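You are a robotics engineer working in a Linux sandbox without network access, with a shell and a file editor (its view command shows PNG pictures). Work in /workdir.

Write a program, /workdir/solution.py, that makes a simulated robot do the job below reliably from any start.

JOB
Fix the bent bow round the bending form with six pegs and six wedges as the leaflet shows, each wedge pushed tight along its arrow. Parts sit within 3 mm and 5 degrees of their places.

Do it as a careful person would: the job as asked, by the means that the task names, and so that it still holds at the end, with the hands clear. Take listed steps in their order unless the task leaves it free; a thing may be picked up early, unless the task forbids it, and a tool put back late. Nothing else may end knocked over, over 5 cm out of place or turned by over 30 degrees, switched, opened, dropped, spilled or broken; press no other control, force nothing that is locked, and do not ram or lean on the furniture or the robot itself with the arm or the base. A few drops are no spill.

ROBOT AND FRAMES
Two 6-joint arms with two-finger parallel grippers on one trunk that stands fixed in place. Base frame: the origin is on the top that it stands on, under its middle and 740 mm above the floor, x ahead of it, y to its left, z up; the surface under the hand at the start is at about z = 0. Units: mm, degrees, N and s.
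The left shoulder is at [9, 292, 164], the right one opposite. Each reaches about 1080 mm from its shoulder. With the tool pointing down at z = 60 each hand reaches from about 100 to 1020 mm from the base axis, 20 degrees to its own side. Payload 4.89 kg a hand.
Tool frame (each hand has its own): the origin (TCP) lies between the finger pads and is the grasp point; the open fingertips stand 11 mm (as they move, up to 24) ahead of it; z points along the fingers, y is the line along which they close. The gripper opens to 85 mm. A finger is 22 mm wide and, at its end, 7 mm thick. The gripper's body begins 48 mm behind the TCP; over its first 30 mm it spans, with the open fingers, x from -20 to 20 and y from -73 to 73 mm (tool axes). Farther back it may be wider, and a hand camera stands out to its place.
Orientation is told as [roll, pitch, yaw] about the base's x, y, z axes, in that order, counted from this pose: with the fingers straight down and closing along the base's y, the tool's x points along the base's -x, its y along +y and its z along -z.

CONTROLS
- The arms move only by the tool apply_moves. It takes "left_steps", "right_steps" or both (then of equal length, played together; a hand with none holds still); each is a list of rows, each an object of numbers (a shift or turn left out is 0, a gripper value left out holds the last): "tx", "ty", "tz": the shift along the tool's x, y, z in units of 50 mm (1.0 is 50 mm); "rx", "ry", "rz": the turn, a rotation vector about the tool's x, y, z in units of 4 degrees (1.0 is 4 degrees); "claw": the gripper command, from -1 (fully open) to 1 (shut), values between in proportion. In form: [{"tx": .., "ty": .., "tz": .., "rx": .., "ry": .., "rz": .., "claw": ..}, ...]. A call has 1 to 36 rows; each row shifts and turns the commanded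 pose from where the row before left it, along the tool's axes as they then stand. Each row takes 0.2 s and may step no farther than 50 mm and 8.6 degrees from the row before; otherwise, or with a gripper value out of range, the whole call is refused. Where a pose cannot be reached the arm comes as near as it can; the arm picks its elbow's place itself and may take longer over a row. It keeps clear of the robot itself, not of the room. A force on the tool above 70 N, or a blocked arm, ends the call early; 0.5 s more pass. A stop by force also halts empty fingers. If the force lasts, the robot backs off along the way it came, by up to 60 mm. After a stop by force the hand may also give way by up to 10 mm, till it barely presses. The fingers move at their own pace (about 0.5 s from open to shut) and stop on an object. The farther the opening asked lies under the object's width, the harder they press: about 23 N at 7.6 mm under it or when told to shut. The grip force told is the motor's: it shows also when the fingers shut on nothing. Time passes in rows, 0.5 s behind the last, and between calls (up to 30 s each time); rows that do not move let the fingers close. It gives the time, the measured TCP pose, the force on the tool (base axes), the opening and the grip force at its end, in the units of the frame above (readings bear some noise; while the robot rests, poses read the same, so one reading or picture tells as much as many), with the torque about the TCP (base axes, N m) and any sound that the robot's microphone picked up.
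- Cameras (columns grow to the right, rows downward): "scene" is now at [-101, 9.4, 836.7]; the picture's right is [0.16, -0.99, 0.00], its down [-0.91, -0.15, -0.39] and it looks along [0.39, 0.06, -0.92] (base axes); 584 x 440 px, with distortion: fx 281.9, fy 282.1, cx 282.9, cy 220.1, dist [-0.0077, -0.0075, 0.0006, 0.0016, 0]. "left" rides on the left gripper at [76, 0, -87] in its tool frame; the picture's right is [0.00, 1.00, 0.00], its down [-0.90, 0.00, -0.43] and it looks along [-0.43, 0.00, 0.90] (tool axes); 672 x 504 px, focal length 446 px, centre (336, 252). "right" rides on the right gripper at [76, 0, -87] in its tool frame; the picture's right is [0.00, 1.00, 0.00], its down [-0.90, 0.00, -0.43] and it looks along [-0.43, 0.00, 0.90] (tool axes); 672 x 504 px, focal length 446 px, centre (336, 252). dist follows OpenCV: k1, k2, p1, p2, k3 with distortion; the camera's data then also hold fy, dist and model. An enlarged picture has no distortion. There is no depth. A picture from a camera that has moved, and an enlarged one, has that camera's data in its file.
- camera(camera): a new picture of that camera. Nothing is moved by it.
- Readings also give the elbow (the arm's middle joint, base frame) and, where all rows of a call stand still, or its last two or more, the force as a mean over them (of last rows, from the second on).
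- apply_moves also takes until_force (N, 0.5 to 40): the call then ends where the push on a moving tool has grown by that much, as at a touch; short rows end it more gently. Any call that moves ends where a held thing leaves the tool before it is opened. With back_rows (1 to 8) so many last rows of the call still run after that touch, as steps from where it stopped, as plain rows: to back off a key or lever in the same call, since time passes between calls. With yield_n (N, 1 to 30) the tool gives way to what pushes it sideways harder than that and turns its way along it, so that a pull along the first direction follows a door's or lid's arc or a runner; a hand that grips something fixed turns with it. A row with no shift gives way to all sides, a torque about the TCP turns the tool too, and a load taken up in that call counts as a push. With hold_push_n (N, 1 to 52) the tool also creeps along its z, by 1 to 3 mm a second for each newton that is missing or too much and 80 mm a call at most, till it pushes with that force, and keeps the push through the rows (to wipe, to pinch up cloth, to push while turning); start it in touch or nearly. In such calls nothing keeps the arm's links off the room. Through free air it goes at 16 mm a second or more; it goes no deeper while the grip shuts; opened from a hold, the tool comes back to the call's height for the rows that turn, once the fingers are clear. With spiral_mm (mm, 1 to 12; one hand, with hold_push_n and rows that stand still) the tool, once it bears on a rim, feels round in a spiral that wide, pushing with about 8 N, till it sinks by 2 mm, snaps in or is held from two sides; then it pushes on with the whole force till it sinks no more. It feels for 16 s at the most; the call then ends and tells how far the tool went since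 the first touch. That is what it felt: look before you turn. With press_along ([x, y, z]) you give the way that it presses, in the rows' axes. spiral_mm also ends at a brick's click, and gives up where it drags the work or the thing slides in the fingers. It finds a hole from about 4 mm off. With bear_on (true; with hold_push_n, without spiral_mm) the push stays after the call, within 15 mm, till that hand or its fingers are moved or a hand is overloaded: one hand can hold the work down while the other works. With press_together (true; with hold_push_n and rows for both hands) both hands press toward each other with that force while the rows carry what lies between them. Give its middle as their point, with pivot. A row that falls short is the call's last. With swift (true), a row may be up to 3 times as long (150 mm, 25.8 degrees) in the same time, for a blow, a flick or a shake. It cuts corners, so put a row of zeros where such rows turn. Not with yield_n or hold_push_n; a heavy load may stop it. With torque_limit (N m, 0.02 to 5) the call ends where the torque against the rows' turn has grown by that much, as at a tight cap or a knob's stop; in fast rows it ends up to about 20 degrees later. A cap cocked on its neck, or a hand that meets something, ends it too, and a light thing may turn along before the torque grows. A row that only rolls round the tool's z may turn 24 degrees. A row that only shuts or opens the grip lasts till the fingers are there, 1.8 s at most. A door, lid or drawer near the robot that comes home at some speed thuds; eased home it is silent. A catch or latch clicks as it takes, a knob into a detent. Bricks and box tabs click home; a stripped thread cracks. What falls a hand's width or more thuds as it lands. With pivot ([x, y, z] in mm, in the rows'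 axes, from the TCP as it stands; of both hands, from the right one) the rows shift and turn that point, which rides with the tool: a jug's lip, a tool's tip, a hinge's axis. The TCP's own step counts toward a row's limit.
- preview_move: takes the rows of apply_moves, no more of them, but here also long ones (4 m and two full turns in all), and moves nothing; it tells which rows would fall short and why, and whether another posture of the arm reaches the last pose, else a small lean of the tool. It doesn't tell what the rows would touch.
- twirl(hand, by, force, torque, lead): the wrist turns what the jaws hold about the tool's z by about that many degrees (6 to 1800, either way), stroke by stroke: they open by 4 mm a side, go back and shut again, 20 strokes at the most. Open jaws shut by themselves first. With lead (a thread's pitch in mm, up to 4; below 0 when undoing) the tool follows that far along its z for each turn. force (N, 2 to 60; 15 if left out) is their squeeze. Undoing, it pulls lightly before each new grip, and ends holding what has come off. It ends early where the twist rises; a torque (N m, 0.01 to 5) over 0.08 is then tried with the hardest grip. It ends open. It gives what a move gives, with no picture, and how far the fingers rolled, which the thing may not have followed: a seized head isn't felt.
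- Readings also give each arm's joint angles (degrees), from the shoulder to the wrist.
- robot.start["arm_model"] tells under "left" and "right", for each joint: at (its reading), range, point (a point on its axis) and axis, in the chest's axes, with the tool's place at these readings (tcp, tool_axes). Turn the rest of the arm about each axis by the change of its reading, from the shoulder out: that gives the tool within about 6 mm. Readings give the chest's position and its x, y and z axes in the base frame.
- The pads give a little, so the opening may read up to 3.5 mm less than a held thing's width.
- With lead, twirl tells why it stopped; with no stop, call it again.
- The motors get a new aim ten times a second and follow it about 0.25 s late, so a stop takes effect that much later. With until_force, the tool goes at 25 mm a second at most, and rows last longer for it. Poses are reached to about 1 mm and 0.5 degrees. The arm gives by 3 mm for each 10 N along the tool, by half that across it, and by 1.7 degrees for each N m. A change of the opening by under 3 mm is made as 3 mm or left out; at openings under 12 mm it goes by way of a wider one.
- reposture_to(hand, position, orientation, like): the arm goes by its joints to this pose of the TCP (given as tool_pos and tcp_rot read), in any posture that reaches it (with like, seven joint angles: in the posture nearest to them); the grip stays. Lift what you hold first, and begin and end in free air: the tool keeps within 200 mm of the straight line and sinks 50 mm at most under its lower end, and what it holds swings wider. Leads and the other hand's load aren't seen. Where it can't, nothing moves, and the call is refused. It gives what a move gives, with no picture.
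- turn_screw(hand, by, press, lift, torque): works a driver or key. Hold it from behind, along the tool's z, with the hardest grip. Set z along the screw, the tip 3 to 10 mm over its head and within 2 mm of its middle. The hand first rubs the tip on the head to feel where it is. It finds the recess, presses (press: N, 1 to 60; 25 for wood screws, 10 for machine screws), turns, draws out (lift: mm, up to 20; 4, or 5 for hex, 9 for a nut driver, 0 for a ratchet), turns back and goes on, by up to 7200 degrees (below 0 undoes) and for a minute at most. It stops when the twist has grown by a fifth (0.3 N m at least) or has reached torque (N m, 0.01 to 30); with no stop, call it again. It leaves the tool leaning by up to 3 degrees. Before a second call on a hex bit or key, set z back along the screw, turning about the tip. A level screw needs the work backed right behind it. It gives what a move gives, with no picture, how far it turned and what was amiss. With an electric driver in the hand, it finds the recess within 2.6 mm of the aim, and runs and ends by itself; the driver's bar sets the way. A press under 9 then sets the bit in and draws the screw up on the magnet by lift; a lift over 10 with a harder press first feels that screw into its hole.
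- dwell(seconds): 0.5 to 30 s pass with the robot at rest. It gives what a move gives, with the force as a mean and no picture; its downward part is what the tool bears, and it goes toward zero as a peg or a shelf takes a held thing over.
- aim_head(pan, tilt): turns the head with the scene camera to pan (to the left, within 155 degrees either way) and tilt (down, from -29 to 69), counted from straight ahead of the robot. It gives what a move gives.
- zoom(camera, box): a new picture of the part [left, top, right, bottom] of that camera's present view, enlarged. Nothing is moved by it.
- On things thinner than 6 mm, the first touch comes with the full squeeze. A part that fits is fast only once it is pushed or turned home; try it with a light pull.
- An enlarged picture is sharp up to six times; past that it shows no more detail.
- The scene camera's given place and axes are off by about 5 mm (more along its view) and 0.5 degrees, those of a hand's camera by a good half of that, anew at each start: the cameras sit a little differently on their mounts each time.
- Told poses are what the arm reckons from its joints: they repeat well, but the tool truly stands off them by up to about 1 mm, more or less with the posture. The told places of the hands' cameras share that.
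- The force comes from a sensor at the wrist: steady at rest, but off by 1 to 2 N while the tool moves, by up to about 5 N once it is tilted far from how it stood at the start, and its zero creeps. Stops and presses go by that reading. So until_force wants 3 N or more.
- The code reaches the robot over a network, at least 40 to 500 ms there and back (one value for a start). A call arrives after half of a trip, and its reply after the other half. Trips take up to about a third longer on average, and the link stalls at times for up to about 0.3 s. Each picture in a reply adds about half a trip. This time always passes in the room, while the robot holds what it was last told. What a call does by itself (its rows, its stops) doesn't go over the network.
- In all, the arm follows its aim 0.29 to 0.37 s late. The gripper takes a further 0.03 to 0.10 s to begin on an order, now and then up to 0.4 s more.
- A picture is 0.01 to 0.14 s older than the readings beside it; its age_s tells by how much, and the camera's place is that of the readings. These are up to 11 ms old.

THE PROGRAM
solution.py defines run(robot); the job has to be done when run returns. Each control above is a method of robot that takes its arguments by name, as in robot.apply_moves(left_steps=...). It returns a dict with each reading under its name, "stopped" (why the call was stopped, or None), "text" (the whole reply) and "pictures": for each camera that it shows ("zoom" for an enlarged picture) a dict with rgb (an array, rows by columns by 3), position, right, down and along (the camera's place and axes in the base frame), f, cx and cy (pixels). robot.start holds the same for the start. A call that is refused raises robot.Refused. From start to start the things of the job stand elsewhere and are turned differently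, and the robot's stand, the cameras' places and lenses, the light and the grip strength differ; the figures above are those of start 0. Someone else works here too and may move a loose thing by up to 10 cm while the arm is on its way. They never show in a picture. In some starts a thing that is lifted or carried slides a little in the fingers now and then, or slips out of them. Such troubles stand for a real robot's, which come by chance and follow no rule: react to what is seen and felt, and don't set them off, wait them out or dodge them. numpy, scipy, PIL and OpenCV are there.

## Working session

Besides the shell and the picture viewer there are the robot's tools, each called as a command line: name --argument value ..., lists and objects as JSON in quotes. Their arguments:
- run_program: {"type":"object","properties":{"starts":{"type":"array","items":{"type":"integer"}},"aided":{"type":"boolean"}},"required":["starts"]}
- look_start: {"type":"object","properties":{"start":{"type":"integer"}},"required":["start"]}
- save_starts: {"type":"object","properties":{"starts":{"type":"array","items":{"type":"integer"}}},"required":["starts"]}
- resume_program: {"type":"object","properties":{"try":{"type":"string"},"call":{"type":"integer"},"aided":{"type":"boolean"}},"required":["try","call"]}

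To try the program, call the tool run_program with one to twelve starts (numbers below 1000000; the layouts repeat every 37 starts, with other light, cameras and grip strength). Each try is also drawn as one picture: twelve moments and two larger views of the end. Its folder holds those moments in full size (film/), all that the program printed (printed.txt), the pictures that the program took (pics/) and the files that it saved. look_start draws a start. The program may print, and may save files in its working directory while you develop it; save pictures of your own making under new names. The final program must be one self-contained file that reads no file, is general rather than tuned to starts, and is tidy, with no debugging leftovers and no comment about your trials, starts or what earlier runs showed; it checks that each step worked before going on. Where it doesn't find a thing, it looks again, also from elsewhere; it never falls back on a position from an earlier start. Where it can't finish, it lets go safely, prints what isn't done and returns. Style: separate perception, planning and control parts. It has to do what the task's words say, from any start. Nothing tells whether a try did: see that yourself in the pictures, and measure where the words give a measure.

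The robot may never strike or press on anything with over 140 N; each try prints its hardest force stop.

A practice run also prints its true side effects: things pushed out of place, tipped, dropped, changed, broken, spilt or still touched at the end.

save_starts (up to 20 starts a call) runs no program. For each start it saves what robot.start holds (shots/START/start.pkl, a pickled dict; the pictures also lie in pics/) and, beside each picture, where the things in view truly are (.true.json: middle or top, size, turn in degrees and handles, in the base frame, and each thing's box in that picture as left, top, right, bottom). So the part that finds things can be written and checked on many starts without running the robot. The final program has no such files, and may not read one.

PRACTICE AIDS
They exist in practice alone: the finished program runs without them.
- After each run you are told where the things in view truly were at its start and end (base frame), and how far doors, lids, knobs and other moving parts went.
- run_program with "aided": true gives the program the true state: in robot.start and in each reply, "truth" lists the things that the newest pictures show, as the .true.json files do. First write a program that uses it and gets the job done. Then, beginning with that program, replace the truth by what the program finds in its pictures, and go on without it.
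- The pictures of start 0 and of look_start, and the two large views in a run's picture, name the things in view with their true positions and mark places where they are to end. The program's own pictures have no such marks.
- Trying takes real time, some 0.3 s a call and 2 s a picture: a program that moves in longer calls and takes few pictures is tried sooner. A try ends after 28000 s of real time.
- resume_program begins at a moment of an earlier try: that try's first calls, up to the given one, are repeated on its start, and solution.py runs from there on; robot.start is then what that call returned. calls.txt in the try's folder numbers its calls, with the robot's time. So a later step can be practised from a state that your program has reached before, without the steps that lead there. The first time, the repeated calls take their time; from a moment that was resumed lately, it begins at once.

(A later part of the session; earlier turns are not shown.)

```bash
cd /workdir && cat src/22_board.py src/24_bench.py src/26_close.py
```

```text
# ---- the board, and the cameras' mounts

def find_board(view, centre, reach, yaws):
    """The board's pose from the pattern of its six dark holes, or None."""
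    step, rim = 1.5, 160
    offsets = np.arange(-reach - rim, reach + rim, step)
    grid = grid_of(centre[0] + offsets, centre[1] + offsets, BOARD_TOP)
    light = view.sample(view.light, grid)
    dark = ndimage.gaussian_filter(light, 11 / step) - ndimage.gaussian_filter(light, 4 / step)
    dark = np.where(view.shows(grid), np.clip(dark, -0.2, 0.3), 0)
    edge = round(rim / step)
    span = len(offsets) - 2 * edge
    best, best_score = None, 0.75
    for yaw in yaws:
        corners = np.round(carry(turn(z=yaw), HOLES)[:, :2] / step).astype(int) + edge
        score = sum(dark[i:i + span, j:j + span] for i, j in corners)
        i, j = np.unravel_index(score.argmax(), score.shape)
        if score[i, j] > best_score:
            best, best_score = level(*grid[i + edge, j + edge, :2], 0, yaw), score[i, j]
    return best


def find_disc(view, image, centre, radius, reach):
    """The middle of a level disc that is darker than its surround, or None."""
    step, rim = 0.5, radius + 4
    offsets = np.arange(-reach - rim, reach + rim + 0.1, step)
    grid = grid_of(offsets, offsets) + centre
    half = int(rim / step)
    distance = np.hypot(*np.mgrid[-half:half + 1, -half:half + 1]) * step
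    pattern = (distance > radius).astype(np.float32)
    match = cv2.matchTemplate(view.sample(image, grid), pattern, cv2.TM_CCOEFF_NORMED)
    i, j = np.unravel_index(match.argmax(), match.shape)
    centre, spokes = grid[i + half, j + half], circle(np.arange(0, 360, 10))
    if match.max() < 0.6 or not view.shows(centre + spokes * (radius + 3)).all():
        return None
    radii = radius + np.arange(-2.5, 2.5, 0.1)
    terms = np.c_[spokes[:, :2], np.ones(len(spokes))]
    for _ in range(2):
        profiles = view.sample(image, centre + spokes[:, None] * radii[:, None])
        found = radii[ndimage.gaussian_filter1d(profiles, 3, axis=1, order=1).argmax(1)]
        ring = least_squares(lambda x: terms @ x - found, [0, 0, radius],
                             loss="soft_l1", f_scale=0.2)
        centre = centre + (*ring.x[:2], 0)
    return centre if np.median(np.abs(ring.fun)) < 0.3 else None


def find_hole(view, centre, reach):
    return find_disc(view, view.tone.sum(2), centre, HOLE_RADIUS, reach)


def board_marks(view, board, reach):
    """The holes and screws that a view shows: their board points and pixels."""
    marks = [(point, find_hole(view, carry(board, point), reach)) for point in HOLES]
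    marks += [(point, find_disc(view, view.warm, carry(board, point), SCREW_RADIUS, reach))
              for point in SCREWS]
    marks = [mark for mark in marks if mark[1] is not None]
    points, seen_at = np.reshape(marks, (-1, 2, 3)).transpose(1, 0, 2)
    return points, view.pixels(seen_at)


def calibrate(views, board, board_known=False):
    """A camera's true mount and the board's pose, from views of the board."""
    yaws = yaw_of(board) + np.arange(-3, 3.1, 1.0)
    guesses = [find_board(view, place_of(board), 35, yaws) for view in views]
    guesses = [board if guess is None else guess for guess in guesses]
    firmness = np.r_[[0.1] * 3, [1.0] * 3, [100.0 * board_known] * 3]
    unknown = np.zeros(9)

    def unpack(x):
        return step_pose(x[:6]), board @ level(x[6], x[7], 0, x[8])

    for reach in (7, 3):
        marks = [board_marks(*pair, reach) for pair in zip(views, guesses)]
        if sum(len(points) >= 4 for points, _ in marks) <= len(views) / 2:
            raise Trouble("too few of the board's holes and screws were seen")

        def misses(x):
            mount, pose = unpack(x)
            errors = [(view.pixels(carry(pose, points), view.told @ mount) - pixels).ravel()
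                      for view, (points, pixels) in zip(views, marks)]
            return np.concatenate(errors + [x * firmness])

        solution = least_squares(misses, unknown, loss="soft_l1", f_scale=0.7)
        unknown = solution.x
        mount, found = unpack(unknown)
        guesses = [found] * len(views)
        for view in views:
            view.pose = view.told @ mount
    if np.median(np.abs(solution.fun)) > 1.0:
        raise Trouble("the views of the board do not agree")
    return mount, found


def board_in_view(view, board):
    """The board's pose as this one view has it."""
    points, pixels = board_marks(view, board, 3)
    if len(points) < 4:
        return board

    def misses(x):
        return (view.pixels(carry(board @ level(x[0], x[1], 0, x[2]), points)) - pixels).ravel()

    x = least_squares(misses, np.zeros(3), loss="soft_l1", f_scale=0.5).x
    return board @ level(x[0], x[1], 0, x[2])


def find_table(view, board):
    """The table top's low and high corner in the board's frame."""
    xs, ys = np.arange(-800, 900, 10), np.arange(-1100, 1100, 10)
    bare = view.shows_bare_table(carry(board, grid_of(xs, ys)))
    bare = ndimage.binary_opening(bare, np.ones((5, 5)))
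    xs, ys = xs[bare.sum(1) >= 20], ys[bare.sum(0) >= 20]
    if not len(xs) or not len(ys):
        raise Trouble("the table top was not found")
    return np.array([xs[0], ys[0]]) - 10, np.array([xs[-1], ys[-1]]) + 10


# ---- what stands where

class Bench:
    """The table with the board, the things that lie about and those in their places."""

    def __init__(self, board, table):
        self.table = table
        self.loose, self.fitted = [], {}
        self.set_board(board)

    def set_board(self, board):
        self.board = board
        far, wide = self.table[1][0] + 20, 3000
        self.top = Solid(board, oblong((-wide, -wide), (wide, wide)), -wide, 0)
        self.wall = Solid(board, oblong((far, -wide), (wide, wide)), 0, wide)
        self.fixture = [Solid(board, BOARD_OUTLINE, 0, BOARD_TOP),
                        Solid(board, FORM_OUTLINE, 0, FORM_TOP)]

    def all_of(self, shape):
        return [part for part in self.loose if part.shape is shape]

    def forget(self, *parts):
        self.loose = [part for part in self.loose if part not in parts]

    def note(self, part):
        """Enter a part, in place of an older sighting of it."""
        reach = 18 if part.shape in (PEG, WEDGE) else np.inf
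        self.forget(*(old for old in self.all_of(part.shape) if apart(old.spot, part.spot) < reach))
        self.loose.append(part)

    def room(self):
        """The table, the wall and the leaflet with the space behind it."""
        return [self.top, self.wall] + [
            Solid(leaflet.pose, LEAFLET.pieces[0], -300, LEAFLET.height / 2)
            for leaflet in self.all_of(LEAFLET)]

    def things(self, but=None):
        return self.fixture + joined(
            part.solids for part in self.loose + list(self.fitted.values())
            if part is not but and part.shape is not LEAFLET)

    def backdrop(self, shape):
        """What may hide a loose part of a shape, and is known to be none."""
        known = [part for part in self.loose if part.shape not in (shape, LEAFLET)
                 and not in_block(part)] + list(self.fitted.values())
        if shape is not BLOCK:
            known += filter(in_block, self.loose)
        return (self.fixture + joined(part.solids for part in known)
                + ([] if shape is LEAFLET else self.room()[2:]))

    def on_table(self, points, margin=0.0):
        local = carry(inverse(self.board), points)[..., :2]
        return ((local > self.table[0] + margin) & (local < self.table[1] - margin)).all(-1)

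    def on_board(self, point):
        return self.fixture[0].distance(np.r_[point[:2], 1.0]) < 0

    def is_fitted(self, part):
        """Whether a sighting is of a part that is in its place."""
        return any(other.shape is part.shape and apart(other.pose, part.pose) < 22
                   for other in self.fitted.values())

    def grounded(self, points):
        """The points, moved onto the surface that a thing would rest on there."""
        points = np.array(points, float) * (1, 1, 0)
        heights = [solid.top * (solid.distance(points + (0, 0, 1)) < 0)
                   for solid in self.fixture + joined(block.solids for block in self.all_of(BLOCK))]
        points[..., 2] = np.max(heights, axis=0)
        return points

    def spots(self, step):
        """A grid over the table top, in the board's frame."""
        low, high = self.table
        return carry(self.board, grid_of(np.arange(low[0], high[0], step),
                                         np.arange(low[1], high[1], step)))


# ---- finding the loose things

Search = namedtuple("Search", "blur least reach step yaw_step heights")
Search.__doc__ = """How a shape is searched for: as a patch of its colour that stands out by at
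`least` so much after a `blur`, and then within `reach` of the patch. One that leans on
something is sought at these `heights` over the ground."""
SEARCHES = {WEDGE: Search(7, 0.15, 20, 4, 12, (0, 12)), PEG: Search(7, 0.12, 28, 4, 12, (0, 12)),
            BOW: Search(60, 0.02, 130, 10, 8, (15, 35, 55)), BLOCK: Search(25, 0.3, 40, 8, 10, ()),
            LEAFLET: Search(70, 0.3, 130, 13, 6, ())}


def sureness(views, shape, fit, others, least_seen=0.25):
    """How sure a fit is, from 0 to 1."""
    return float(fit.support * ramp(colour_share(views, shape, fit.pose, others), 0.0, 0.5)
                 * ramp(fit.seen, least_seen, 2 * least_seen) * ramp(fit.weakest, -0.4, 0.4))


def refit(views, part, others, reach=3.0, least_seen=0.25):
    """A resting part fitted anew, and how sure that is."""
    size = np.abs(part.shape.points[:, 0]).max()
    spin = 0 if part.posture is PEG_UPRIGHT else np.degrees(reach / size)
    fit = fit_shape(views, part.shape, part.pose, (reach, reach, 0, 0, 0, spin), reach,
                    others=others)
    return resting(part.posture, fit.pose), sureness(views, part.shape, fit, others, least_seen)


def level_poses(views, shape, centre, heights):
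    """For each posture that has any likeness, its likeliest pose round `centre`."""
    search = SEARCHES[shape]
    for posture in POSTURES[shape]:
        yaws = np.arange(0, 360 / len(posture.alike), search.yaw_step)
        if posture is PEG_UPRIGHT:
            yaws = [0]
        elif shape is LEAFLET:
            yaws = np.arange(-30, 31, search.yaw_step)
        offsets = np.arange(-search.reach, search.reach + 1, search.step)
        pose, score = sweep(views, shape, [level(*centre, yaw) @ posture.rest for yaw in yaws],
                            lattice(offsets, offsets, heights), search.step)
        if score > 0.1:
            yield posture, pose


def narrow_down(views, shape, pose, step, free):
    """A likelier pose within a step. Unless it is `free`, it stays level at its height."""
    pivot = shift(*carry(pose, shape.centre))
    angle = np.degrees(step / np.linalg.norm(shape.points - shape.centre, axis=1).max())
    tilts, spins = ([(-angle, 0, angle)] * 2 if free else ([0], np.linspace(-2, 2, 7) * angle))
    poses = [pivot @ turn(*each) @ inverse(pivot) @ pose for each in lattice(tilts, tilts, spins)]
    offsets = np.linspace(-step, step, 5)
    return sweep(views, shape, poses, lattice(offsets, offsets, offsets if free else [0]),
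                 step / 2)[0]


def identify(views, shape, centre, others):
    """The part that rests flat near `centre`, and how sure that is."""
    step, found = SEARCHES[shape].step, [(None, 0.0)]
    for posture, pose in level_poses(views, shape, centre, [0]):
        pose = narrow_down(views, shape, pose, step, free=False)
        found.append(refit(views, resting(posture, pose), others, max(3.0, step / 2)))
    return max(found, key=lambda pair: pair[1])


def identify_leaning(views, shape, centre, others):
    """The part that leans on something near `centre`, and how sure that is."""
    found = [(None, 0.0)]
    for _, pose in level_poses(views, shape, centre, SEARCHES[shape].heights):
        for step in (12, 12, 8, 8, 5, 3):
            pose = narrow_down(views, shape, pose, step, free=True)
        fit = fit_shape(views, shape, pose, [3] * 6, others=others)
        points = carry(fit.pose, shape.sparse)
        if min([points[:, 2].min()] + [other.distance(points).min() for other in others]) > -3:
            found.append((leaning(shape, fit.pose), sureness(views, shape, fit, others, 0.6)))
    return max(found, key=lambda pair: pair[1])


def patches(views, bench, shape, others):
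    """The places where the views show something of a shape's colour, the plainest first."""
    search, step = SEARCHES[shape], 4.0
    ground = bench.grounded(bench.spots(step)) if shape in (PEG, WEDGE) else bench.spots(step)
    middles = ground + (0, 0, POSTURES[shape][-1].rest[2, 3])
    shown = np.array([view.shows(middles, others) for view in views])
    cover = (shown * [view.sample(view.likeness(shape), middles) for view in views]).sum(0)
    cover = cover / np.maximum(shown.sum(0), 1)
    if shape is not LEAFLET:
        for solid in bench.room()[2:]:
            cover *= solid.distance(middles) > 5
    cover = (ndimage.gaussian_filter(cover, search.blur / step)
             - ndimage.gaussian_filter(cover, 4 * search.blur / step, mode="constant"))
    peaks = (cover > search.least) & (
        cover == ndimage.maximum_filter(cover, round(2 * search.reach / step)))
    return ground[peaks][np.argsort(-cover[peaks])]


def find_parts(views, bench, shape, least_sure=0.6):
    """The loose parts of a shape that the views show, pegs in their block aside."""
    others = bench.backdrop(shape)
    sightings = []
    for centre in patches(views, bench, shape, others)[:12]:
        part, sure = identify(views, shape, centre, others)
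        if sure < 0.75 and len(views) > 1 and SEARCHES[shape].heights:
            other, rival = identify_leaning(views, shape, centre, others)
            if rival > sure + 0.12:
                part, sure = other, rival
        sightings.append((part, sure))
    found = []
    for part, sure in sorted(sightings, key=lambda pair: -pair[1]):
        if (sure > least_sure and bench.on_table(part.centre) and not bench.is_fitted(part)
                and all(apart(part.pose, other.pose) > 15 for other in found)):
            found.append(part)
    return found if shape in (PEG, WEDGE) else found[:1]


def in_block(part):
    return part.posture is PEG_UPRIGHT and abs(part.spot[2, 3] - BLOCK_SLOTS[0, 2]) < 1


def pegs_in(views, block):
    """The pegs that stand in the block, or may do so out of sight."""
    pegs = [Part(PEG_UPRIGHT, block.spot @ shift(*slot)) for slot in BLOCK_SLOTS]
    return [peg for peg in pegs if share_shown(views, peg) < 0.7
            or refit(views, peg, block.solids, 2.0)[1] > 0.4]


def share_shown(views, part, others=()):
    """How much of a part lies in the best of the views."""
    return max(view.shows(carry(part.pose, part.shape.sparse), others).mean() for view in views)


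# ---- parts in the hand and on the board

def refit_load(view, tool, shape, held, others):
    """How a part lies in the hand, which it may have slid or swivelled in."""
    pad, in_pad = tool @ PAD, inverse(PAD) @ held
    step = np.degrees(4.0 / np.linalg.norm(carry(in_pad, shape.sparse), axis=1).max())
    spin = 0.0 if shape is PEG else 2.5
    fit = fit_shape([view], shape, tool @ held, (0.4, 0.4, 0.3, 0.2, 0.2, spin), 2.0, pad, others)
    for most in (12, 30):
        swivels = step * np.arange(-(most // step), most // step + 1)
        slid = max((fit_shape([view], shape, pad @ shift(z=out) @ turn(y=swivel) @ in_pad,
                              (2.5, 0.7, 2.5, 1.0, step, spin), 3.0, pad, others)
                    for swivel in swivels for out in (0, 4)), key=lambda each: each.support)
        if slid.support > fit.support + 0.1:
            fit = slid
        if fit.support > 0.6:
            break
    return inverse(tool) @ fit.pose, fit.support


def read_bow(view, board, others):
    """The pose of the bow near its seat, in the board's frame, and how sure that is."""
    board = board_in_view(view, board)
    fit = max((fit_shape([view], BOW, board @ shift(x=ahead) @ BOW_SEAT, (3, 3, 0, 0, 0, 2),
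                         others=others) for ahead in range(0, 40, 5)),
              key=lambda each: each.support)
    return inverse(board) @ fit.pose, fit.support


def board_at_arrow(view, board, station, others):
    """The board's pose, shifted to where a view has a station's arrow."""
    arrow = fit_shape([view], ARROW_HEAD, board @ station.arrow, (1.5, 1.5, 0, 0, 0, 0), 2.5,
                      others=others)
    if arrow.weakest > 0.5 and arrow.seen > 0.8:
        return arrow.pose @ inverse(station.arrow)
    return board


def rear_contrast(view, pose):
    """How sharply a wedge's colour stops at its thick end, were it at this pose."""
    edge = lattice([-WEDGE_LENGTH / 2], np.arange(-6, 7, 2), [WEDGE.height / 2])
    steps = lattice((0.3, 0.8, 2.0, 5.0), [0], [0])[:, None]
    image = view.likeness(WEDGE)
    return (view.sample(image, carry(pose, edge + steps))
            - view.sample(image, carry(pose, edge - steps))).mean()


def read_wedge(view, board, station, expected, others):
    """A wedge's state at its station, and how sure that is."""
    fits = [fit_shape([view], WEDGE, board @ station.wedge_at(advance, expected.gap, swing),
                      (3, 3, 0, 0, 0, 3), 2.0, others=others)
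            for advance in expected.advance + np.array([0, 4, -4, -8])
            for swing in expected.swing + np.array([0, 4])]
    rough = max(fits, key=lambda fit: fit.support + 0.3 * fit.weakest).pose
    slid = max((rough @ shift(x=slide) for slide in np.arange(-10, 10, 0.25)),
               key=lambda pose: rear_contrast(view, pose))
    fit = fit_shape([view], WEDGE, slid, (0.5, 2, 0, 0, 0, 2), 1.5, slid, others)
    return station.state_of(inverse(board) @ fit.pose), fit.support
```

```bash
cd /workdir && cat src/30_planning.py src/40_control.py
```

```text
# =============================================================================
# Planning: the arms' reach, clear routes and choices of grip
# =============================================================================

TRUNK = [Rod((0, 0, 0), (-65, 0, 330), 27), Rod((-65, 0, 330), (-110, 0, 900), 27),
         Solid(shift(), circle(np.arange(0, 360, 30)) * 58, 0, 40),
         Solid(shift(), oblong((-130, -35), (35, 35)), 0, 90),
         Solid(shift(), oblong((-130, -34), (77, 34)), 88, 106)]
MOST_TWIST = 172.0


class Arm:
    """One arm's geometry. All of its methods take tool poses, one or a stack."""

    def __init__(self, model, chest):
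        base, shoulder, _, elbow, wrist, bend, flange = np.array(model["point"]) + chest
        across, along = np.array(model["axis"])[[1, 6]]
        self.base, self.side = base, np.sign(base[1])
        self.shoulder_offset = abs((shoulder - base) @ across)
        self.wrist_offset = abs((bend - base) @ across)
        self.upper_arm = np.linalg.norm(np.cross(elbow - shoulder, across))
        self.forearm = np.linalg.norm(np.cross(wrist - elbow, across))
        self.wrist_link = np.linalg.norm(np.cross(flange - bend, along))
        self.hand = abs((model["tcp"] + chest - bend) @ along)

    def posture(self, tools):
        """Whether poses are in reach, the hand's turn, and where the joints are."""
        centre = tools[..., :3, 3] - self.hand * tools[..., :3, 2]
        out = centre - self.base
        radius = np.hypot(out[..., 0], out[..., 1])
        heading = np.degrees(np.arctan2(out[..., 1], out[..., 0])
                             + self.side * np.arcsin(np.minimum(1, self.wrist_offset / radius)))
        ahead, left = circle(heading), circle(heading + 90)
        link = unit(np.cross(tools[..., :3, 2], left))
        twist = np.degrees(np.arctan2(-(link * tools[..., :3, 1]).sum(-1),
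                                      -(link * tools[..., :3, 0]).sum(-1)))
        bend = centre - self.wrist_link * link
        forward, up = ((bend - self.base) * ahead).sum(-1), bend[..., 2] - self.base[2]
        span = np.hypot(forward, up)
        rise = np.arctan2(up, forward) + np.arccos(np.clip(
            (self.upper_arm ** 2 + span ** 2 - self.forearm ** 2) / (2 * self.upper_arm * span),
            -1, 1))
        upper = self.upper_arm * (np.cos(rise)[..., None] * ahead
                                  + np.sin(rise)[..., None] * (0, 0, 1))
        inward = -self.side * left
        shoulder = self.base + self.shoulder_offset * inward
        reached = ((radius > self.wrist_offset + 25) & (np.abs(twist) < MOST_TWIST)
                   & (span > 148) & (span < self.upper_arm + self.forearm - 15))
        return reached, heading + twist, (shoulder, shoulder + upper, self.base + upper,
                                          bend - self.wrist_offset * inward, bend, centre)

    def links(self, tools):
        """The arm as rods, from its base out."""
        joints = self.posture(tools)[2]
        base = np.broadcast_to(self.base, joints[0].shape)
        chain = (base * (1, 1, 0), base, *joints, tools[..., :3, 3] - 100 * tools[..., :3, 2])
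        return [Rod(*ends, radius) for *ends, radius
                in zip(chain, chain[1:], (76, 70, 60, 62, 48, 46, 46, 44))]

    def as_obstacles(self, tool):
        return self.links(tool) + [Solid(tool, oblong((-57, -73), (100, 73)), -125, FINGERTIP)]

    def coordinates(self, tool):
        """A pose as place, lean and yaw, the yaw counted on the way the wrist turns."""
        axis = np.cross((0, 0, -1.0), tool[:3, 2])
        lean = unit(axis) * np.degrees(np.arctan2(np.linalg.norm(axis), -tool[2, 2]))
        yaw = yaw_of(inverse(turn(*lean)) @ tool @ FINGERS_DOWN)
        wound = self.posture(tool)[1]
        return np.r_[place_of(tool), lean[:2], wound + wrap(yaw - wound)]


def track_through(stops, pace, turn_pace):
    """The poses on straight lines between stops, which are given as coordinates."""
    rows = []
    for a, b in zip(stops, stops[1:]):
        turning = np.linalg.norm((b - a)[3:5]) + abs(b[5] - a[5])
        count = np.ceil(max(np.linalg.norm((b - a)[:3]) / pace, turning / turn_pace, 1))
        rows.extend(np.linspace(a, b, int(count) + 1)[1:])
    rows, track = np.array(rows), np.tile(np.eye(4), (len(rows), 1, 1))
    lean = Rotation.from_rotvec(rows[:, [3, 4, 5]] * (1, 1, 0), degrees=True)
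    yaw = Rotation.from_rotvec(rows[:, [3, 4, 5]] * (0, 0, 1), degrees=True)
    track[:, :3, :3], track[:, :3, 3] = (lean * yaw).as_matrix(), rows[:, :3]
    return track @ FINGERS_DOWN


def hand_points(opening, load=None):
    """Points on the hand, and on a part that it holds, in the tool frame."""
    clouds = [] if load is None else [carry(load.pose, load.shape.sparse)]
    for low, high in gripper_boxes(opening) + CAMERA_BOXES:
        spacing = 8 if low[2] > -20 else 22
        points = lattice(*(np.linspace(a, b, int(np.ceil((b - a) / spacing)) + 1)
                           for a, b in zip(low, high)))
        clouds.append(points[(np.isclose(points, low) | np.isclose(points, high)).sum(1) >= 2])
    return np.vstack(clouds)


def clearance(arm, tools, body, obstacles):
    """For each pose, how far the hand and arm stay from the obstacles and each other."""
    links = arm.links(tools)
    points = body @ tools[:, :3, :3].transpose(0, 2, 1) + tools[:, None, :3, 3]
    shares = np.linspace(0, 1, 5)[:, None, None]
    beads = np.concatenate([rod.start + shares * (rod.end - rod.start) for rod in links[2:]])
    points = np.concatenate([beads.transpose(1, 0, 2), points], axis=1)
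    radii = np.r_[np.repeat([rod.radius for rod in links[2:]], len(shares)), np.zeros(len(body))]
    beyond_forearm = slice(3 * len(shares), None)
    gaps = np.full(points.shape[:2], np.inf)
    for rod in links[:3]:
        gaps[:, beyond_forearm] = np.minimum(gaps[:, beyond_forearm],
                                             rod.distance(points[:, beyond_forearm]))
    for obstacle in obstacles:
        low = points[..., 2] - radii < obstacle.top + 30
        gaps[low] = np.minimum(gaps[low], obstacle.distance(points[low]) - obstacle.margin)
    return np.where(arm.posture(tools)[0], (gaps - radii).min(1), -np.inf)


def detours(arm, start, goal):
    """Lists of stops that lead from one pose to another, the likeliest first.

    They go straight, or up and over, or up and on an arc round the arm's base.
    """
    a, b = arm.coordinates(start), arm.coordinates(goal)
    yield [a, b]
    first, last = (np.degrees(np.arctan2(*(end[:3] - arm.base)[1::-1])) for end in (a, b))
    headings = np.linspace(first, last, 2 + int(abs(last - first) // 25))
    for z in np.arange(min(a[2], b[2]), max(420, a[2] + 1, b[2] + 1), 45):
        over_a, over_b = (np.r_[end[:2], max(z, end[2]), end[3:]] for end in (a, b))
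        yield [a, over_a, over_b, b]
        for radius in (400, 320, 500, 600):
            arc = np.linspace(a, b, len(headings))
            arc[:, :3] = arm.base * (1, 1, 0) + radius * circle(headings) + (0, 0, z)
            yield [a, over_a, *arc, over_b, b]


def clear_routes(arm, start, goal, body, obstacles):
    """Routes that keep well off the obstacles, or as far off as their ends do."""
    ends = np.array([start, goal])
    at_ends = np.nan_to_num(clearance(arm, ends, body, obstacles), neginf=0.0)
    tight = []
    for stops in detours(arm, start, goal):
        track = track_through(stops, 16, 6)
        if np.abs(np.diff(arm.posture(track)[1])).max(initial=0) > 90:
            continue
        away = np.linalg.norm(track[:, None, :3, 3] - ends[:, :3, 3], axis=2)
        allowed = (at_ends - 1 + 0.2 * np.maximum(away - 60, 0)).min(1)
        gaps = clearance(arm, track, body, obstacles)
        if (gaps >= np.minimum(allowed, 14)).all():
            yield stops
        elif (gaps >= np.minimum(allowed, 4)).all():
            tight.append(stops)
    yield from tight


def way_out(tool):
    """The poses by which a hand leaves a grip: up, then back along the fingers."""
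    lifted = shift(z=30) @ tool
    return [lifted, lifted @ shift(z=-55)]


def way_in(arm, tool):
    """The way out of a grip, backward, as a track."""
    stops = [arm.coordinates(pose) for pose in way_out(tool)[::-1] + [tool]]
    return np.concatenate([[way_out(tool)[-1]], track_through(stops, 15, 6)])


def rest_pose(arm):
    """Where a hand waits: off to its own side."""
    x, y, _ = arm.base + 380 * circle(arm.side * 140)
    return hand_down(x, y, 340, arm.side * 120)


def robot_beside(resting_arm):
    """What stands in the way of the other arm."""
    return TRUNK + resting_arm.as_obstacles(rest_pose(resting_arm))


def share_in_view(arm, tool, points, robot):
    """How many of the points the camera of a shut hand would see."""
    camera = tool @ HAND_CAMERA
    x, y, depth = carry(inverse(camera), points).T
    seen = (np.abs(x) < 0.7 * depth) & (np.abs(y) < 0.52 * depth)
    for solid in gripper_solids(tool, 0) + arm.links(tool) + robot:
        seen &= ~solid.blocks(place_of(camera), points, 1.0)
    return seen.mean()


def overlooks(arm, points, robot, others, room=15):
    """Poses for looking down on some points, with the share of them in view; the best first."""
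    centre = points.mean(0)
    facing = np.degrees(np.arctan2(*(centre - arm.base)[1::-1]))
    poses = np.array([hand_down(*(centre - circle(facing + yaw) * back * z)[:2], z, facing + yaw)
                      for yaw in (0, 30, -30, 60, -60, 90, -90, 135, -135, 180)
                      for z in (235, 290) for back in (0.2, 0.5, 0.8)])
    poses = poses[clearance(arm, poses, hand_points(0), robot + others) > room]
    return sorted(((pose, share_in_view(arm, pose, points, robot)) for pose in poses),
                  key=lambda pair: -round(pair[1], 1))


# ---- choosing a grip

Load = namedtuple("Load", "shape pose")
Load.__doc__ = "A part in the hand, with its pose in the tool frame."
Move = namedtuple("Move", "arm part grip take target parked")
Move.__doc__ = """Taking a part with the tool at `take` and bringing it to the pose `target`.
That is its place on the board, unless it is to be `parked` there in some posture."""


class Planner:
    """Chooses which part to take, with which arm and by which grip.

    The grips of the moves in `failed` are not offered again.
    """

    def __init__(self, bench, arms, failed):
        self.bench, self.arms, self.failed = bench, arms, failed

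    def robot(self, arm):
        return robot_beside(self.arms[arm is self.arms[0]])

    def has_failed(self, arm, take):
        return any(move.arm is arm and max(difference(move.take, take)) < 6
                   for move in self.failed)

    def takes(self, arm, part, part_grips, but=None, least=0.5):
        """The grips that are free, each with its tool pose and a cost."""
        others = self.bench.room()[1:] + self.bench.things(but or part) + self.robot(arm)
        for grip, yaw in itertools.product(part_grips, part.posture.alike):
            tool = part.spot @ turn(z=yaw) @ grip.pose
            body = hand_points(grip.opening)
            if clearance(arm, tool[None], body, [self.bench.top])[0] > 1:
                gap = clearance(arm, way_in(arm, tool), body, others).min()
                if gap > least:
                    yield grip, tool, 12 * max(0, 10 - gap) + 2 * tilt_of(tool) + grip.width

    def can_give(self, move):
        """Whether the hand can bring the part of a move to its target."""
        load = Load(move.part.shape, inverse(move.take) @ move.part.pose)
        way = way_in(move.arm, move.target @ inverse(load.pose))
        robot = self.robot(move.arm)
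        things, room = self.bench.things(move.part), self.bench.room() + robot
        empty, laden = hand_points(move.grip.opening), hand_points(move.grip.width, load)
        return (clearance(move.arm, way_in(move.arm, move.take), laden, robot).min() > 1
                and clearance(move.arm, way, empty, room + things * bool(move.parked)).min() > 1
                and clearance(move.arm, way[:1], laden, room + things)[0] > 1
                and any(clear_routes(move.arm, way_out(move.take)[-1], way[0], laden,
                                     room + things)))

    def free_poses(self, part, posture):
        """Where a part could be put down: a wedge on the form, the rest on the table."""
        bench, yaws = self.bench, np.arange(0, 360, 30)
        if part.shape is WEDGE:
            yield from (bench.board @ level(0, 0, FORM_TOP, yaw) @ posture.rest for yaw in yaws)
            return
        spots = bench.spots(40).reshape(-1, 3)
        spots = spots[np.argsort(np.linalg.norm(spots - place_of(part.spot), axis=1))]
        others = bench.room()[1:] + bench.things(part) + joined(map(self.robot, self.arms))
        room = 25 if part.shape is BOW else 80
        for spot, yaw in itertools.product(spots[:400], yaws):
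            pose = level(*spot, yaw) @ posture.rest
            points = carry(pose, part.shape.sparse)
            if (bench.on_table(points, room).all()
                    and all(other.distance(points).min() > room for other in others)):
                yield pose

    def parking(self, part, posture, final_grips):
        """Poses to put a part down in, from which it can be taken on with ease."""
        onward = posture.turning if turns_needed(posture) else final_grips[:2]
        usable = (pose for pose in self.free_poses(part, posture) if any(
            any(self.takes(arm, resting(posture, pose), onward, but=part, least=5))
            for arm in self.arms))
        return list(itertools.islice(usable, 24))

    def options(self, part, goals, kind):
        """Moves of one kind for a part, each with a cost."""
        final_grips, turns = [grip for grip, _ in goals], turns_needed(part.posture)
        part_grips, parked = {
            "final": (final_grips * (turns == 0), None),
            "turn": (part.posture.turning, POSTURES[part.shape][turns - 1]),
            "shift": (part.posture.shifting, part.posture)}[kind]
        free = [(arm, *take) for arm in self.arms for take in self.takes(arm, part, part_grips)]
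        targets = self.parking(part, parked, final_grips) if free and parked else []
        for arm, grip, take, cost in free:
            cost += 0.3 * np.linalg.norm(place_of(part.spot) - arm.base)
            if not parked:
                rank = [each is grip for each in final_grips].index(True)
                targets, cost = goals[rank][1], cost + 25 * rank
            for target in targets:
                give = target @ inverse(part.pose) @ take
                turning = abs(arm.posture(give)[1] - arm.posture(take)[1])
                yield (cost + 0.1 * turning + 0.1 * apart(give, take),
                       Move(arm, part, grip, take, target, parked))

    def moves(self, shape, goals, busy_arm):
        """The moves that bring a part of this shape on toward its place, the best first.

        `goals` are pairs of a grip and the poses that it can bring the part to. What
        lies on the board comes first, then what needs no regrasp.
        """
        for on_board, kind in itertools.product((True, False), ("final", "turn", "shift")):
            options = joined(self.options(part, goals, kind) for part in self.bench.all_of(shape)
                             if self.bench.on_board(part.centre) == on_board)
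            options.sort(key=lambda option: option[0] + 40 * (option[1].arm is not busy_arm))
            for _, move in options:
                if not self.has_failed(move.arm, move.take) and self.can_give(move):
                    yield move


def bow_goals(board):
    """The bow is laid down forward of its seat, leaving room for the inner finger."""
    return [(grip, [board @ shift(x=26 + abs(angle) / 5) @ BOW_SEAT])
            for angle in (0, 15, -15, 30, -30) for grip in bow_grips(angle)]


def peg_goals(board, station):
    targets = [board @ station.peg @ turn(z=yaw) for yaw in range(0, 360, 30)]
    return [(grip, targets) for grip in PEG_UPRIGHT.shifting[:2]]


def wedge_path(station):
    """The states that a wedge goes through from where it is put down.

    It starts swung out, with room for a finger between it and the bow.
    """
    if station.on_leg:
        states = (0, 2.0, 21), (8, 1.0, 10), (14, 0.8, 4), (20, 0.5, 0), (24, 0.3, 0)
    else:
        states = (1, 1.8, 18), (10, 0.7, 10), (16, 0.3, 5), (21, 0.2, 1), (24, 0.8, -2)
    return [WedgeState(*state) for state in states]


def on_path(station, advance):
    """The state on a wedge's path that has this advance."""
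    advances, gaps, swings = np.transpose(wedge_path(station))
    return WedgeState(advance, np.interp(advance, advances, gaps),
                      np.interp(advance, advances, swings))


def can_push(station, state):
    """Whether a wedge lies so that a push takes it between its peg and the bow."""
    _, gap, swing = on_path(station, state.advance)
    return -8 < state.advance < 35 and abs(state.gap - gap) < 4 and abs(state.swing - swing) < 11


def wedge_goals(board, station):
    target = board @ station.wedge_at(*wedge_path(station)[0])
    return [(wedge_grips(-29, station.side, [station.lean], low=7)[0], [target])]


def behind_wedge(station, state):
    """The shut hand at a wedge's thick end, in the board's frame."""
    outward = -station.side * (7 if station.on_leg else 5)
    lean = np.interp(state.advance, (10, 21), (station.lean, 0))
    top_edge = station.wedge_at(*state) @ shift(-WEDGE_LENGTH / 2, outward, WEDGE.height / 2)
    return (top_edge @ turn(y=lean) @ shift(-FINGER_HALF_WIDTH, 0, FINGERTIP + 5 - WEDGE.height)
            @ turn(x=180))


def on_wedge(station, state):
    """The shut hand on top of a wedge's thick end, in the board's frame."""
    return (station.wedge_at(*state) @ shift(4 - WEDGE_LENGTH / 2, 0, WEDGE.height / 2 + FINGERTIP)
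            @ turn(x=180))


def pushing_track(station, state):
    """The shut hand's poses that take a wedge from a state to the end of its path."""
    first = behind_wedge(station, on_path(station, state.advance))
    rear = carry(inverse(first) @ station.wedge_at(*state), WEDGE.sparse)[:, 0].min()
    onward = [each for each in wedge_path(station) if each.advance > state.advance + 2]
    return [first @ shift(x=rear - FINGER_HALF_WIDTH - room) for room in (4, 0)] + [
        behind_wedge(station, each) for each in onward]

# =============================================================================
# Control: the hands and the cameras
# =============================================================================

MOST_ROWS, ROW_SHIFT, ROW_TURN = 36, 50.0, 4.0
STILL = {"tx": 0.0}


class Link:
    """The robot with its latest readings."""

    def __init__(self, robot):
        self.robot, self.reading = robot, robot.start


class Head:
    """The scene camera."""

    def __init__(self, link):
        self.link, self.mount, self.colour = link, np.eye(4), np.zeros(3)
        self.whole = View(link.robot.start["pictures"]["scene"], self.mount)

    def aim(self, pan, tilt):
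        self.link.reading = self.link.robot.aim_head(pan=pan, tilt=tilt)
        self.whole = self.look()

    def look(self, centre=None, reach=None):
        """A view of all, or of what lies within `reach` of `centre`."""
        box = np.r_[0, 0, self.whole.size - 1]
        if centre is not None:
            corners = self.whole.pixels(centre + lattice((-reach, reach), (-reach, reach), [0]))
            box = np.r_[corners.min(0), corners.max(0)].clip(0, np.tile(box[2:], 2))
        reply = self.link.robot.zoom(camera="scene", box=[int(edge) for edge in box])
        return View(reply["pictures"]["zoom"], self.mount).balance(self.colour)


class Hand:
    """One arm with its gripper and its camera."""

    def __init__(self, link, name):
        self.link, self.name = link, name
        start = link.robot.start
        self.arm = Arm(start["arm_model"][name], np.array(start["chest position"]))
        self.mount, self.colour = np.eye(4), np.zeros(3)
        self.partner = None  # the other hand
        self.board = None  # where this arm's own reckoning has the board
        self.load = None
        self.taken = None  # the move by which the load was picked up

    def _read(self, key):
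        return self.link.reading[f"{self.name}_{key}"]

    @property
    def pose(self):
        angles = Rotation.from_euler("xyz", self._read("tcp_rot"), degrees=True)
        return shift(*self._read("tool_pos")) @ turn(*angles.as_rotvec(degrees=True)) @ FINGERS_DOWN

    @property
    def opening(self):
        return self._read("gripper_width")

    @property
    def force(self):
        return np.array(self._read("ft_force"))

    def rest_of_robot(self):
        return TRUNK + self.partner.arm.as_obstacles(self.partner.pose)

    def look(self, robot_hides=True):
        picture = self.link.robot.camera(camera=self.name)["pictures"][self.name]
        robot = (gripper_solids(self.pose, self.opening) + self.arm.links(self.pose)
                 + self.rest_of_robot())
        return View(picture, self.mount, robot * robot_hides).balance(self.colour)

    def _rows(self, track):
        steps = inverse(np.concatenate([[self.pose], track[:-1]])) @ track
        return [dict(zip(("tx", "ty", "tz", "rx", "ry", "rz"),
                         np.r_[place_of(step) / ROW_SHIFT, rotation_of(step) / ROW_TURN].tolist()))
                for step in steps]

    def _play(self, rows, **options):
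        """Play rows. Returns why they were stopped, if they were."""
        for first in range(0, len(rows), MOST_ROWS):
            steps = {f"{self.name}_steps": rows[first:first + MOST_ROWS]}
            self.link.reading = self.link.robot.apply_moves(**steps, **options)
            stopped = self.link.reading["stopped"]
            if self.load and (self.opening < 3 or "left the tool" in (stopped or "")):
                (shape, held), self.load = self.load, None
                raise Lost(shape, carry(self.pose @ held, shape.centre), "slipped from the hand")
            if stopped:
                return stopped
        return None

    def reaches(self, track):
        """Whether the robot finds every pose of a track in reach."""
        picked = np.unique(np.linspace(0, len(track) - 1, MOST_ROWS).round().astype(int))
        reply = self.link.robot.preview_move(**{f"{self.name}_steps": self._rows(track[picked])})
        return "fall short" not in reply["text"]

    def follow(self, stops, pace, opening=None, touch=None):
        """Go through stops at `pace` mm a row. Tells whether it ended at a touch."""
        track = track_through(stops, pace, 8.0)
        rows = self._rows(track) + [STILL]
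        if opening is not None:
            rows[0]["claw"] = claw_for(opening)
        stopped = self._play(rows, **({} if touch is None else {"until_force": touch}))
        if stopped and "as was asked" not in stopped:
            raise Trouble(f"the {self.name} hand {stopped}")
        if not stopped and difference(self.pose, track[-1])[0] > 8:
            raise NoWay(f"the {self.name} hand fell short")
        return bool(stopped)

    def move(self, *goals, pace=20.0, opening=None, touch=None):
        stops = [self.arm.coordinates(pose) for pose in (self.pose, *goals)]
        return self.follow(stops, pace, opening, touch)

    def move_exactly(self, goal, pace=20.0, opening=None):
        self.move(goal, pace=pace, opening=opening)
        distance, angle = difference(self.pose, goal)
        if distance > 1.0 or angle > 0.6:
            self.move(goal)

    def press(self, force, slide=0.0, **options):
        """Push along the fingers for two seconds, and slide so far along the tool's x."""
        rows = [STILL] * 5 + [{"tx": slide / 5 / ROW_SHIFT}] * 5
        self._play(rows, hold_push_n=force, **options)

    def set_opening(self, opening):
        self._play([{"claw": claw_for(opening)}, STILL])

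    def release(self, opening):
        self.load = None
        self.set_opening(opening)


def claw_for(opening):
    return float(np.clip(1 - 2 * opening / FULL_OPENING, -1, 1))
```

```bash
cd /workdir && sed -n 1,300p src/50_job.py
```

```text
# =============================================================================
# The job
# =============================================================================

ATTEMPTS = 8
HEAD_AIMS = [(0, 65), (15, 60), (-15, 60)]
TIGHT_ADVANCE, TIGHT_FORCE = 28.0, 5.0  # the play of bow and peg is used up by either
SEATED_ADVANCE, SEATED_SWING = (DRAWN_ADVANCE + 0.2, DRAWN_ADVANCE + 2.8), 3.5


class Mover:
    """Gets the hands about the bench."""

    def __init__(self, robot):
        self.link = Link(robot)
        self.head = Head(self.link)
        self.hands = [Hand(self.link, name) for name in ("left", "right")]
        self.hands[0].partner, self.hands[1].partner = self.hands[::-1]
        self.busy = self.hands[0]
        self.bench = None

    def surroundings(self, hand):
        """The things that a hand has to keep off, the robot aside."""
        if self.bench is None:
            return [Solid(shift(), oblong((350, -2000), (2000, 2000)), 0, 290)]
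        load, tool = hand.partner.load, hand.partner.pose
        return (self.bench.room() + self.bench.things()
                + (load.shape.solids(tool @ load.pose) if load else []))

    def travel(self, hand, goal, opening=None, onward=()):
        """Go by a clear route. The poses `onward` have to be in reach from there."""
        body = hand_points(max(hand.opening, opening or 0), hand.load)
        routes = clear_routes(hand.arm, hand.pose, goal, body,
                              hand.rest_of_robot() + self.surroundings(hand))
        beyond = [hand.arm.coordinates(pose) for pose in onward]
        for stops in itertools.islice(routes, 4):
            if hand.reaches(track_through(stops + beyond, 30, 12)):
                hand.follow(stops, 30 if hand.load else 45, opening)
                return
        raise NoWay(f"the {hand.name} hand finds no clear way")

    def rest(self, hand):
        if difference(hand.pose, rest_pose(hand.arm))[0] > 10:
            self.travel(hand, rest_pose(hand.arm))

    def make_way_for(self, hand):
        self.rest(hand.partner)
        self.busy = hand

    def rise(self, hand, height):
        """Straight up, till the fingertips are at least so high."""
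        lack = height - carry(hand.pose, (0, 0, FINGERTIP))[2]
        if lack > 1:
            hand.move(shift(z=lack) @ hand.pose)


class Finder(Mover):
    """Looks for the things on the bench."""

    just_seen = ()  # the parts that the last look from above has shown

    def get_ready(self):
        """Find the furniture and the parts, and calibrate the three cameras."""
        for hand in self.hands:
            self.rise(hand, 315)
        for hand in self.hands:
            self.rest(hand)
        self.bench = self.find_bench()
        self.survey(BLOCK, BOW, WEDGE)
        for hand in self.hands[::-1]:
            self.calibrate_hand(hand)
        self.rest(self.busy)
        self.bench.set_board(self.busy.board)
        close = self.head.look(place_of(self.bench.board), 190)
        self.head.mount, _ = calibrate([close], self.bench.board, board_known=True)
        self.bench.forget(*self.bench.all_of(WEDGE))
        self.survey(LEAFLET, BLOCK, BOW, WEDGE)

    def find_bench(self):
        """The board, the table and the leaflet; the head turns till it sees them."""
        for aim in [None] + HEAD_AIMS:
            if aim:
                self.head.aim(*aim)
            whole = self.head.look()
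            self.head.colour = table_colour([whole])
            board = find_board(whole, (400, 0), 300, np.arange(-30, 31, 2))
            if board is not None:
                bench = Bench(board, find_table(whole.balance(self.head.colour), board))
                bench.loose = find_parts(whole, bench, LEAFLET)
                if bench.loose:
                    return bench
        raise Trouble("the board with its leaflet was not found")

    def calibrate_hand(self, hand):
        self.make_way_for(hand)
        views = []
        for yaw, height in ((90, 200), (30, 270), (-30, 170), (-90, 230), (-170, 200)):
            yaw *= hand.arm.side
            x, y, _ = place_of(self.bench.board) - circle(yaw) * (0.15 * height + 20)
            with contextlib.suppress(NoWay):
                self.travel(hand, hand_down(x, y, height, yaw), opening=0)
                views.append(hand.look())
        if len(views) < 3:
            raise Trouble(f"the {hand.name} hand cannot get over the board")
        hand.mount, hand.board = calibrate(views, self.bench.board)
        hand.colour = table_colour(views)

    def take_stock(self, view, shape):
        """Enter the parts of a shape that a view shows, and return them."""
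        found = find_parts(view, self.bench, shape)
        for part in found:
            self.bench.note(part)
            if shape is BLOCK:
                self.bench.forget(*filter(in_block, self.bench.loose))
                self.bench.loose += pegs_in(view, part)
        return found

    def survey(self, *shapes):
        """Look the table over with the scene camera."""
        low, high = self.bench.table
        small = [shape for shape in shapes if shape in (PEG, WEDGE)]
        large = [shape for shape in shapes if shape not in small]
        if large:
            whole = self.head.look()
            for shape in large:
                for part in find_parts(whole, self.bench, shape, least_sure=0.45):
                    self.take_stock(self.head.look(part.centre, 260), shape)
        if small:
            for share in lattice((1 / 4, 3 / 4), (1 / 6, 1 / 2, 5 / 6), [0]):
                centre = carry(self.bench.board, np.r_[low + (high - low) * share[:2], 0])
                view = self.head.look(centre, 235)
                for shape in small:
                    self.take_stock(view, shape)

    def look_over(self, point):
        """A view from above of what lies round a place, or None."""
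        points = point * (1, 1, 0) + np.vstack(
            [circle(np.arange(0, 360, 30)) * radius for radius in (10, 50, 110)])
        choices = [(share + 0.15 * (hand is self.busy), hand, pose) for hand in self.hands
                   for pose, share in overlooks(hand.arm, points, robot_beside(hand.partner.arm),
                                                self.surroundings(hand))[:4]]
        for _, hand, pose in sorted(choices, key=lambda choice: -choice[0]):
            with contextlib.suppress(NoWay):
                self.make_way_for(hand)
                self.travel(hand, pose, opening=0)
                return hand.look()
        return None

    def look_for(self, shape, point):
        """Look from above for a kind of part round a place. Tells whether any is there."""
        view, bench = self.look_over(point), self.bench
        if view is None:
            return False
        bench.forget(*(part for part in bench.all_of(shape) if not in_block(part) and view.shows(
            carry(part.pose, shape.sparse), bench.things(part)).mean() > 0.8))
        blocks = self.take_stock(view, BLOCK) if shape is PEG else []
        self.just_seen = self.take_stock(view, shape) + [
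            part for part in bench.loose if blocks and in_block(part)]
        return bool(self.just_seen)

    def search(self, shape):
        """Look everywhere: with the scene camera, then from above, spot by spot."""
        for hand in self.hands:
            self.rest(hand)
        self.survey(*[BLOCK] * (shape is PEG), shape)
        spots = self.bench.spots(200).reshape(-1, 3) + (100, 100, 0)
        spots = sorted(spots[self.bench.on_table(spots)],
                       key=lambda spot: np.linalg.norm(spot - place_of(self.bench.board)))
        for spot in [part.centre for part in self.bench.all_of(shape)] + spots:
            if self.look_for(shape, spot):
                return
        raise Trouble(f"no {shape.name} was found")


class Handler(Finder):
    """Picks parts up and puts them down."""

    def __init__(self, robot):
        super().__init__(robot)
        self.failed = []  # moves whose grip is not to be tried again

    def approach(self, shape, goals):
        """Bring a hand over the part that is best to take. Returns the move."""
        if not self.bench.all_of(shape):
            self.search(shape)
        planner = Planner(self.bench, [hand.arm for hand in self.hands], self.failed)
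        for move in itertools.islice(planner.moves(shape, goals, self.busy.arm), 40):
            hand = self.hands[move.arm is self.hands[1].arm]
            self.make_way_for(hand)
            lifted, hover = way_out(move.take)
            try:
                self.travel(hand, hover, move.grip.opening, (lifted, shift(z=-6) @ move.take))
                return move
            except NoWay:
                self.failed.append(move)
        self.failed.clear()
        self.bench.forget(*self.bench.all_of(shape))
        raise Trouble(f"no {shape.name} can be reached")

    def look_again(self, part):
        """Find out what has become of a part that is not where it was."""
        self.bench.forget(part)
        holders = self.bench.all_of(BLOCK) if in_block(part) else []
        self.look_for(part.shape, (holders + [part])[0].centre)

    def confirm(self, move):
        """Look at a part from over it. Returns the move as corrected, if it still holds."""
        hand, bench, old = self.busy, self.bench, move.part
        view, others = hand.look(), bench.things(but=old)
        if old in self.just_seen and view.shows(carry(old.pose, old.shape.sparse)).mean() < 0.3:
            return move
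        part, sure = refit(view, old, others, 4.0, least_seen=0.1)
        if old.shape is not BOW and not in_block(old):
            part, sure = max((part, sure), identify(view, old.shape, place_of(old.spot), others),
                             key=lambda pair: pair[1])
        if sure < 0.5 or bench.is_fitted(part):
            if old in self.just_seen:
                self.failed.append(move)
            self.look_again(old)
            return None
        bench.forget(old)
        bench.note(part)
        take = part.pose @ inverse(old.pose) @ move.take
        if part.posture is not old.posture or max(difference(take, move.take)) > 12:
            return None
        gaps = clearance(hand.arm, way_in(hand.arm, take), hand_points(move.grip.opening),
                         bench.room()[1:] + bench.things(but=part))
        return move._replace(part=part, take=take) if gaps.min() > 0 else None

    def pick(self, move):
        """Take a part and lift it. Tells whether the fingers have it."""
        hand = self.busy
        hand.move(way_out(move.take)[0], move.take, pace=5, touch=6)
        if difference(hand.pose, move.take)[0] < 3.5:
            hand.set_opening(0)
        if abs(hand.opening - move.grip.width) > 4.5:
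            hand.set_opening(move.grip.opening)
            hand.move(*way_out(hand.pose), pace=12)
            self.failed.append(move)
            self.look_again(move.part)
            return False
        hand.load, hand.taken = Load(move.part.shape, inverse(hand.pose) @ move.part.pose), move
        self.bench.forget(move.part)
        hand.move(*way_out(hand.pose), pace=12)
        return True

    def check_load(self, hand, view, tool):
        """Measure how the load lies in the hand, which is at `tool` for this view."""
        held, support = refit_load(view, tool, *hand.load, self.bench.things())
        if support > 0.5:
            hand.load = Load(hand.load.shape, held)

    def lower(self, hand, target):
        """Bring the load down on a pose till it bears on what is under it."""
        give = target @ inverse(hand.load.pose)
        hand.move_exactly(shift(z=26) @ give, pace=12)
        hand.move(shift(z=-6) @ give, pace=4, touch=6)

    def park(self, hand, posture, target):
        """Put the load down where it can be taken anew."""
        self.travel(hand, way_out(target @ inverse(hand.load.pose))[1])
        if posture.shape is not BOW:
            self.check_load(hand, hand.look(), hand.pose)
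        self.lower(hand, target)
        hand.release(hand.taken.grip.opening)
        self.bench.note(resting(posture, target))
        hand.move(*way_out(hand.pose), pace=12)

    def fetch(self, shape, goals):
        """Get a part into a hand, held so that it can go to its place. Returns the move."""
        for _ in range(14):
            if shape is BOW:
                for bow in self.bench.all_of(BOW):
                    self.look_for(BOW, bow.centre)
            move = self.confirm(self.approach(shape, goals))
            if move is not None and self.pick(move):
                if not move.parked:
                    return move
                self.park(self.busy, move.parked, move.target)
        raise Trouble(f"no {shape.name} could be taken")

    def let_go(self):
        """Lift the hand at work clear, and put what it holds back where it came from."""
        hand = self.busy
        self.make_way_for(hand)
        self.rise(hand, 100)
        if hand.load:
            self.failed.append(hand.taken)
            try:
                self.park(hand, hand.taken.part.posture, hand.taken.part.pose)
            except NoWay:
                hand.move(shift(z=FINGERTIP - hand.pose[2, 3]) @ hand.pose, pace=5, touch=6)
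                hand.release(hand.taken.grip.opening)
                self.rise(hand, 100)

    def recover(self, trouble):
        """Get the hands free and clear, and find what has fallen."""
        self.let_go()
        if isinstance(trouble, Lost):
            for point in (trouble.place, place_of(self.bench.board)):
```

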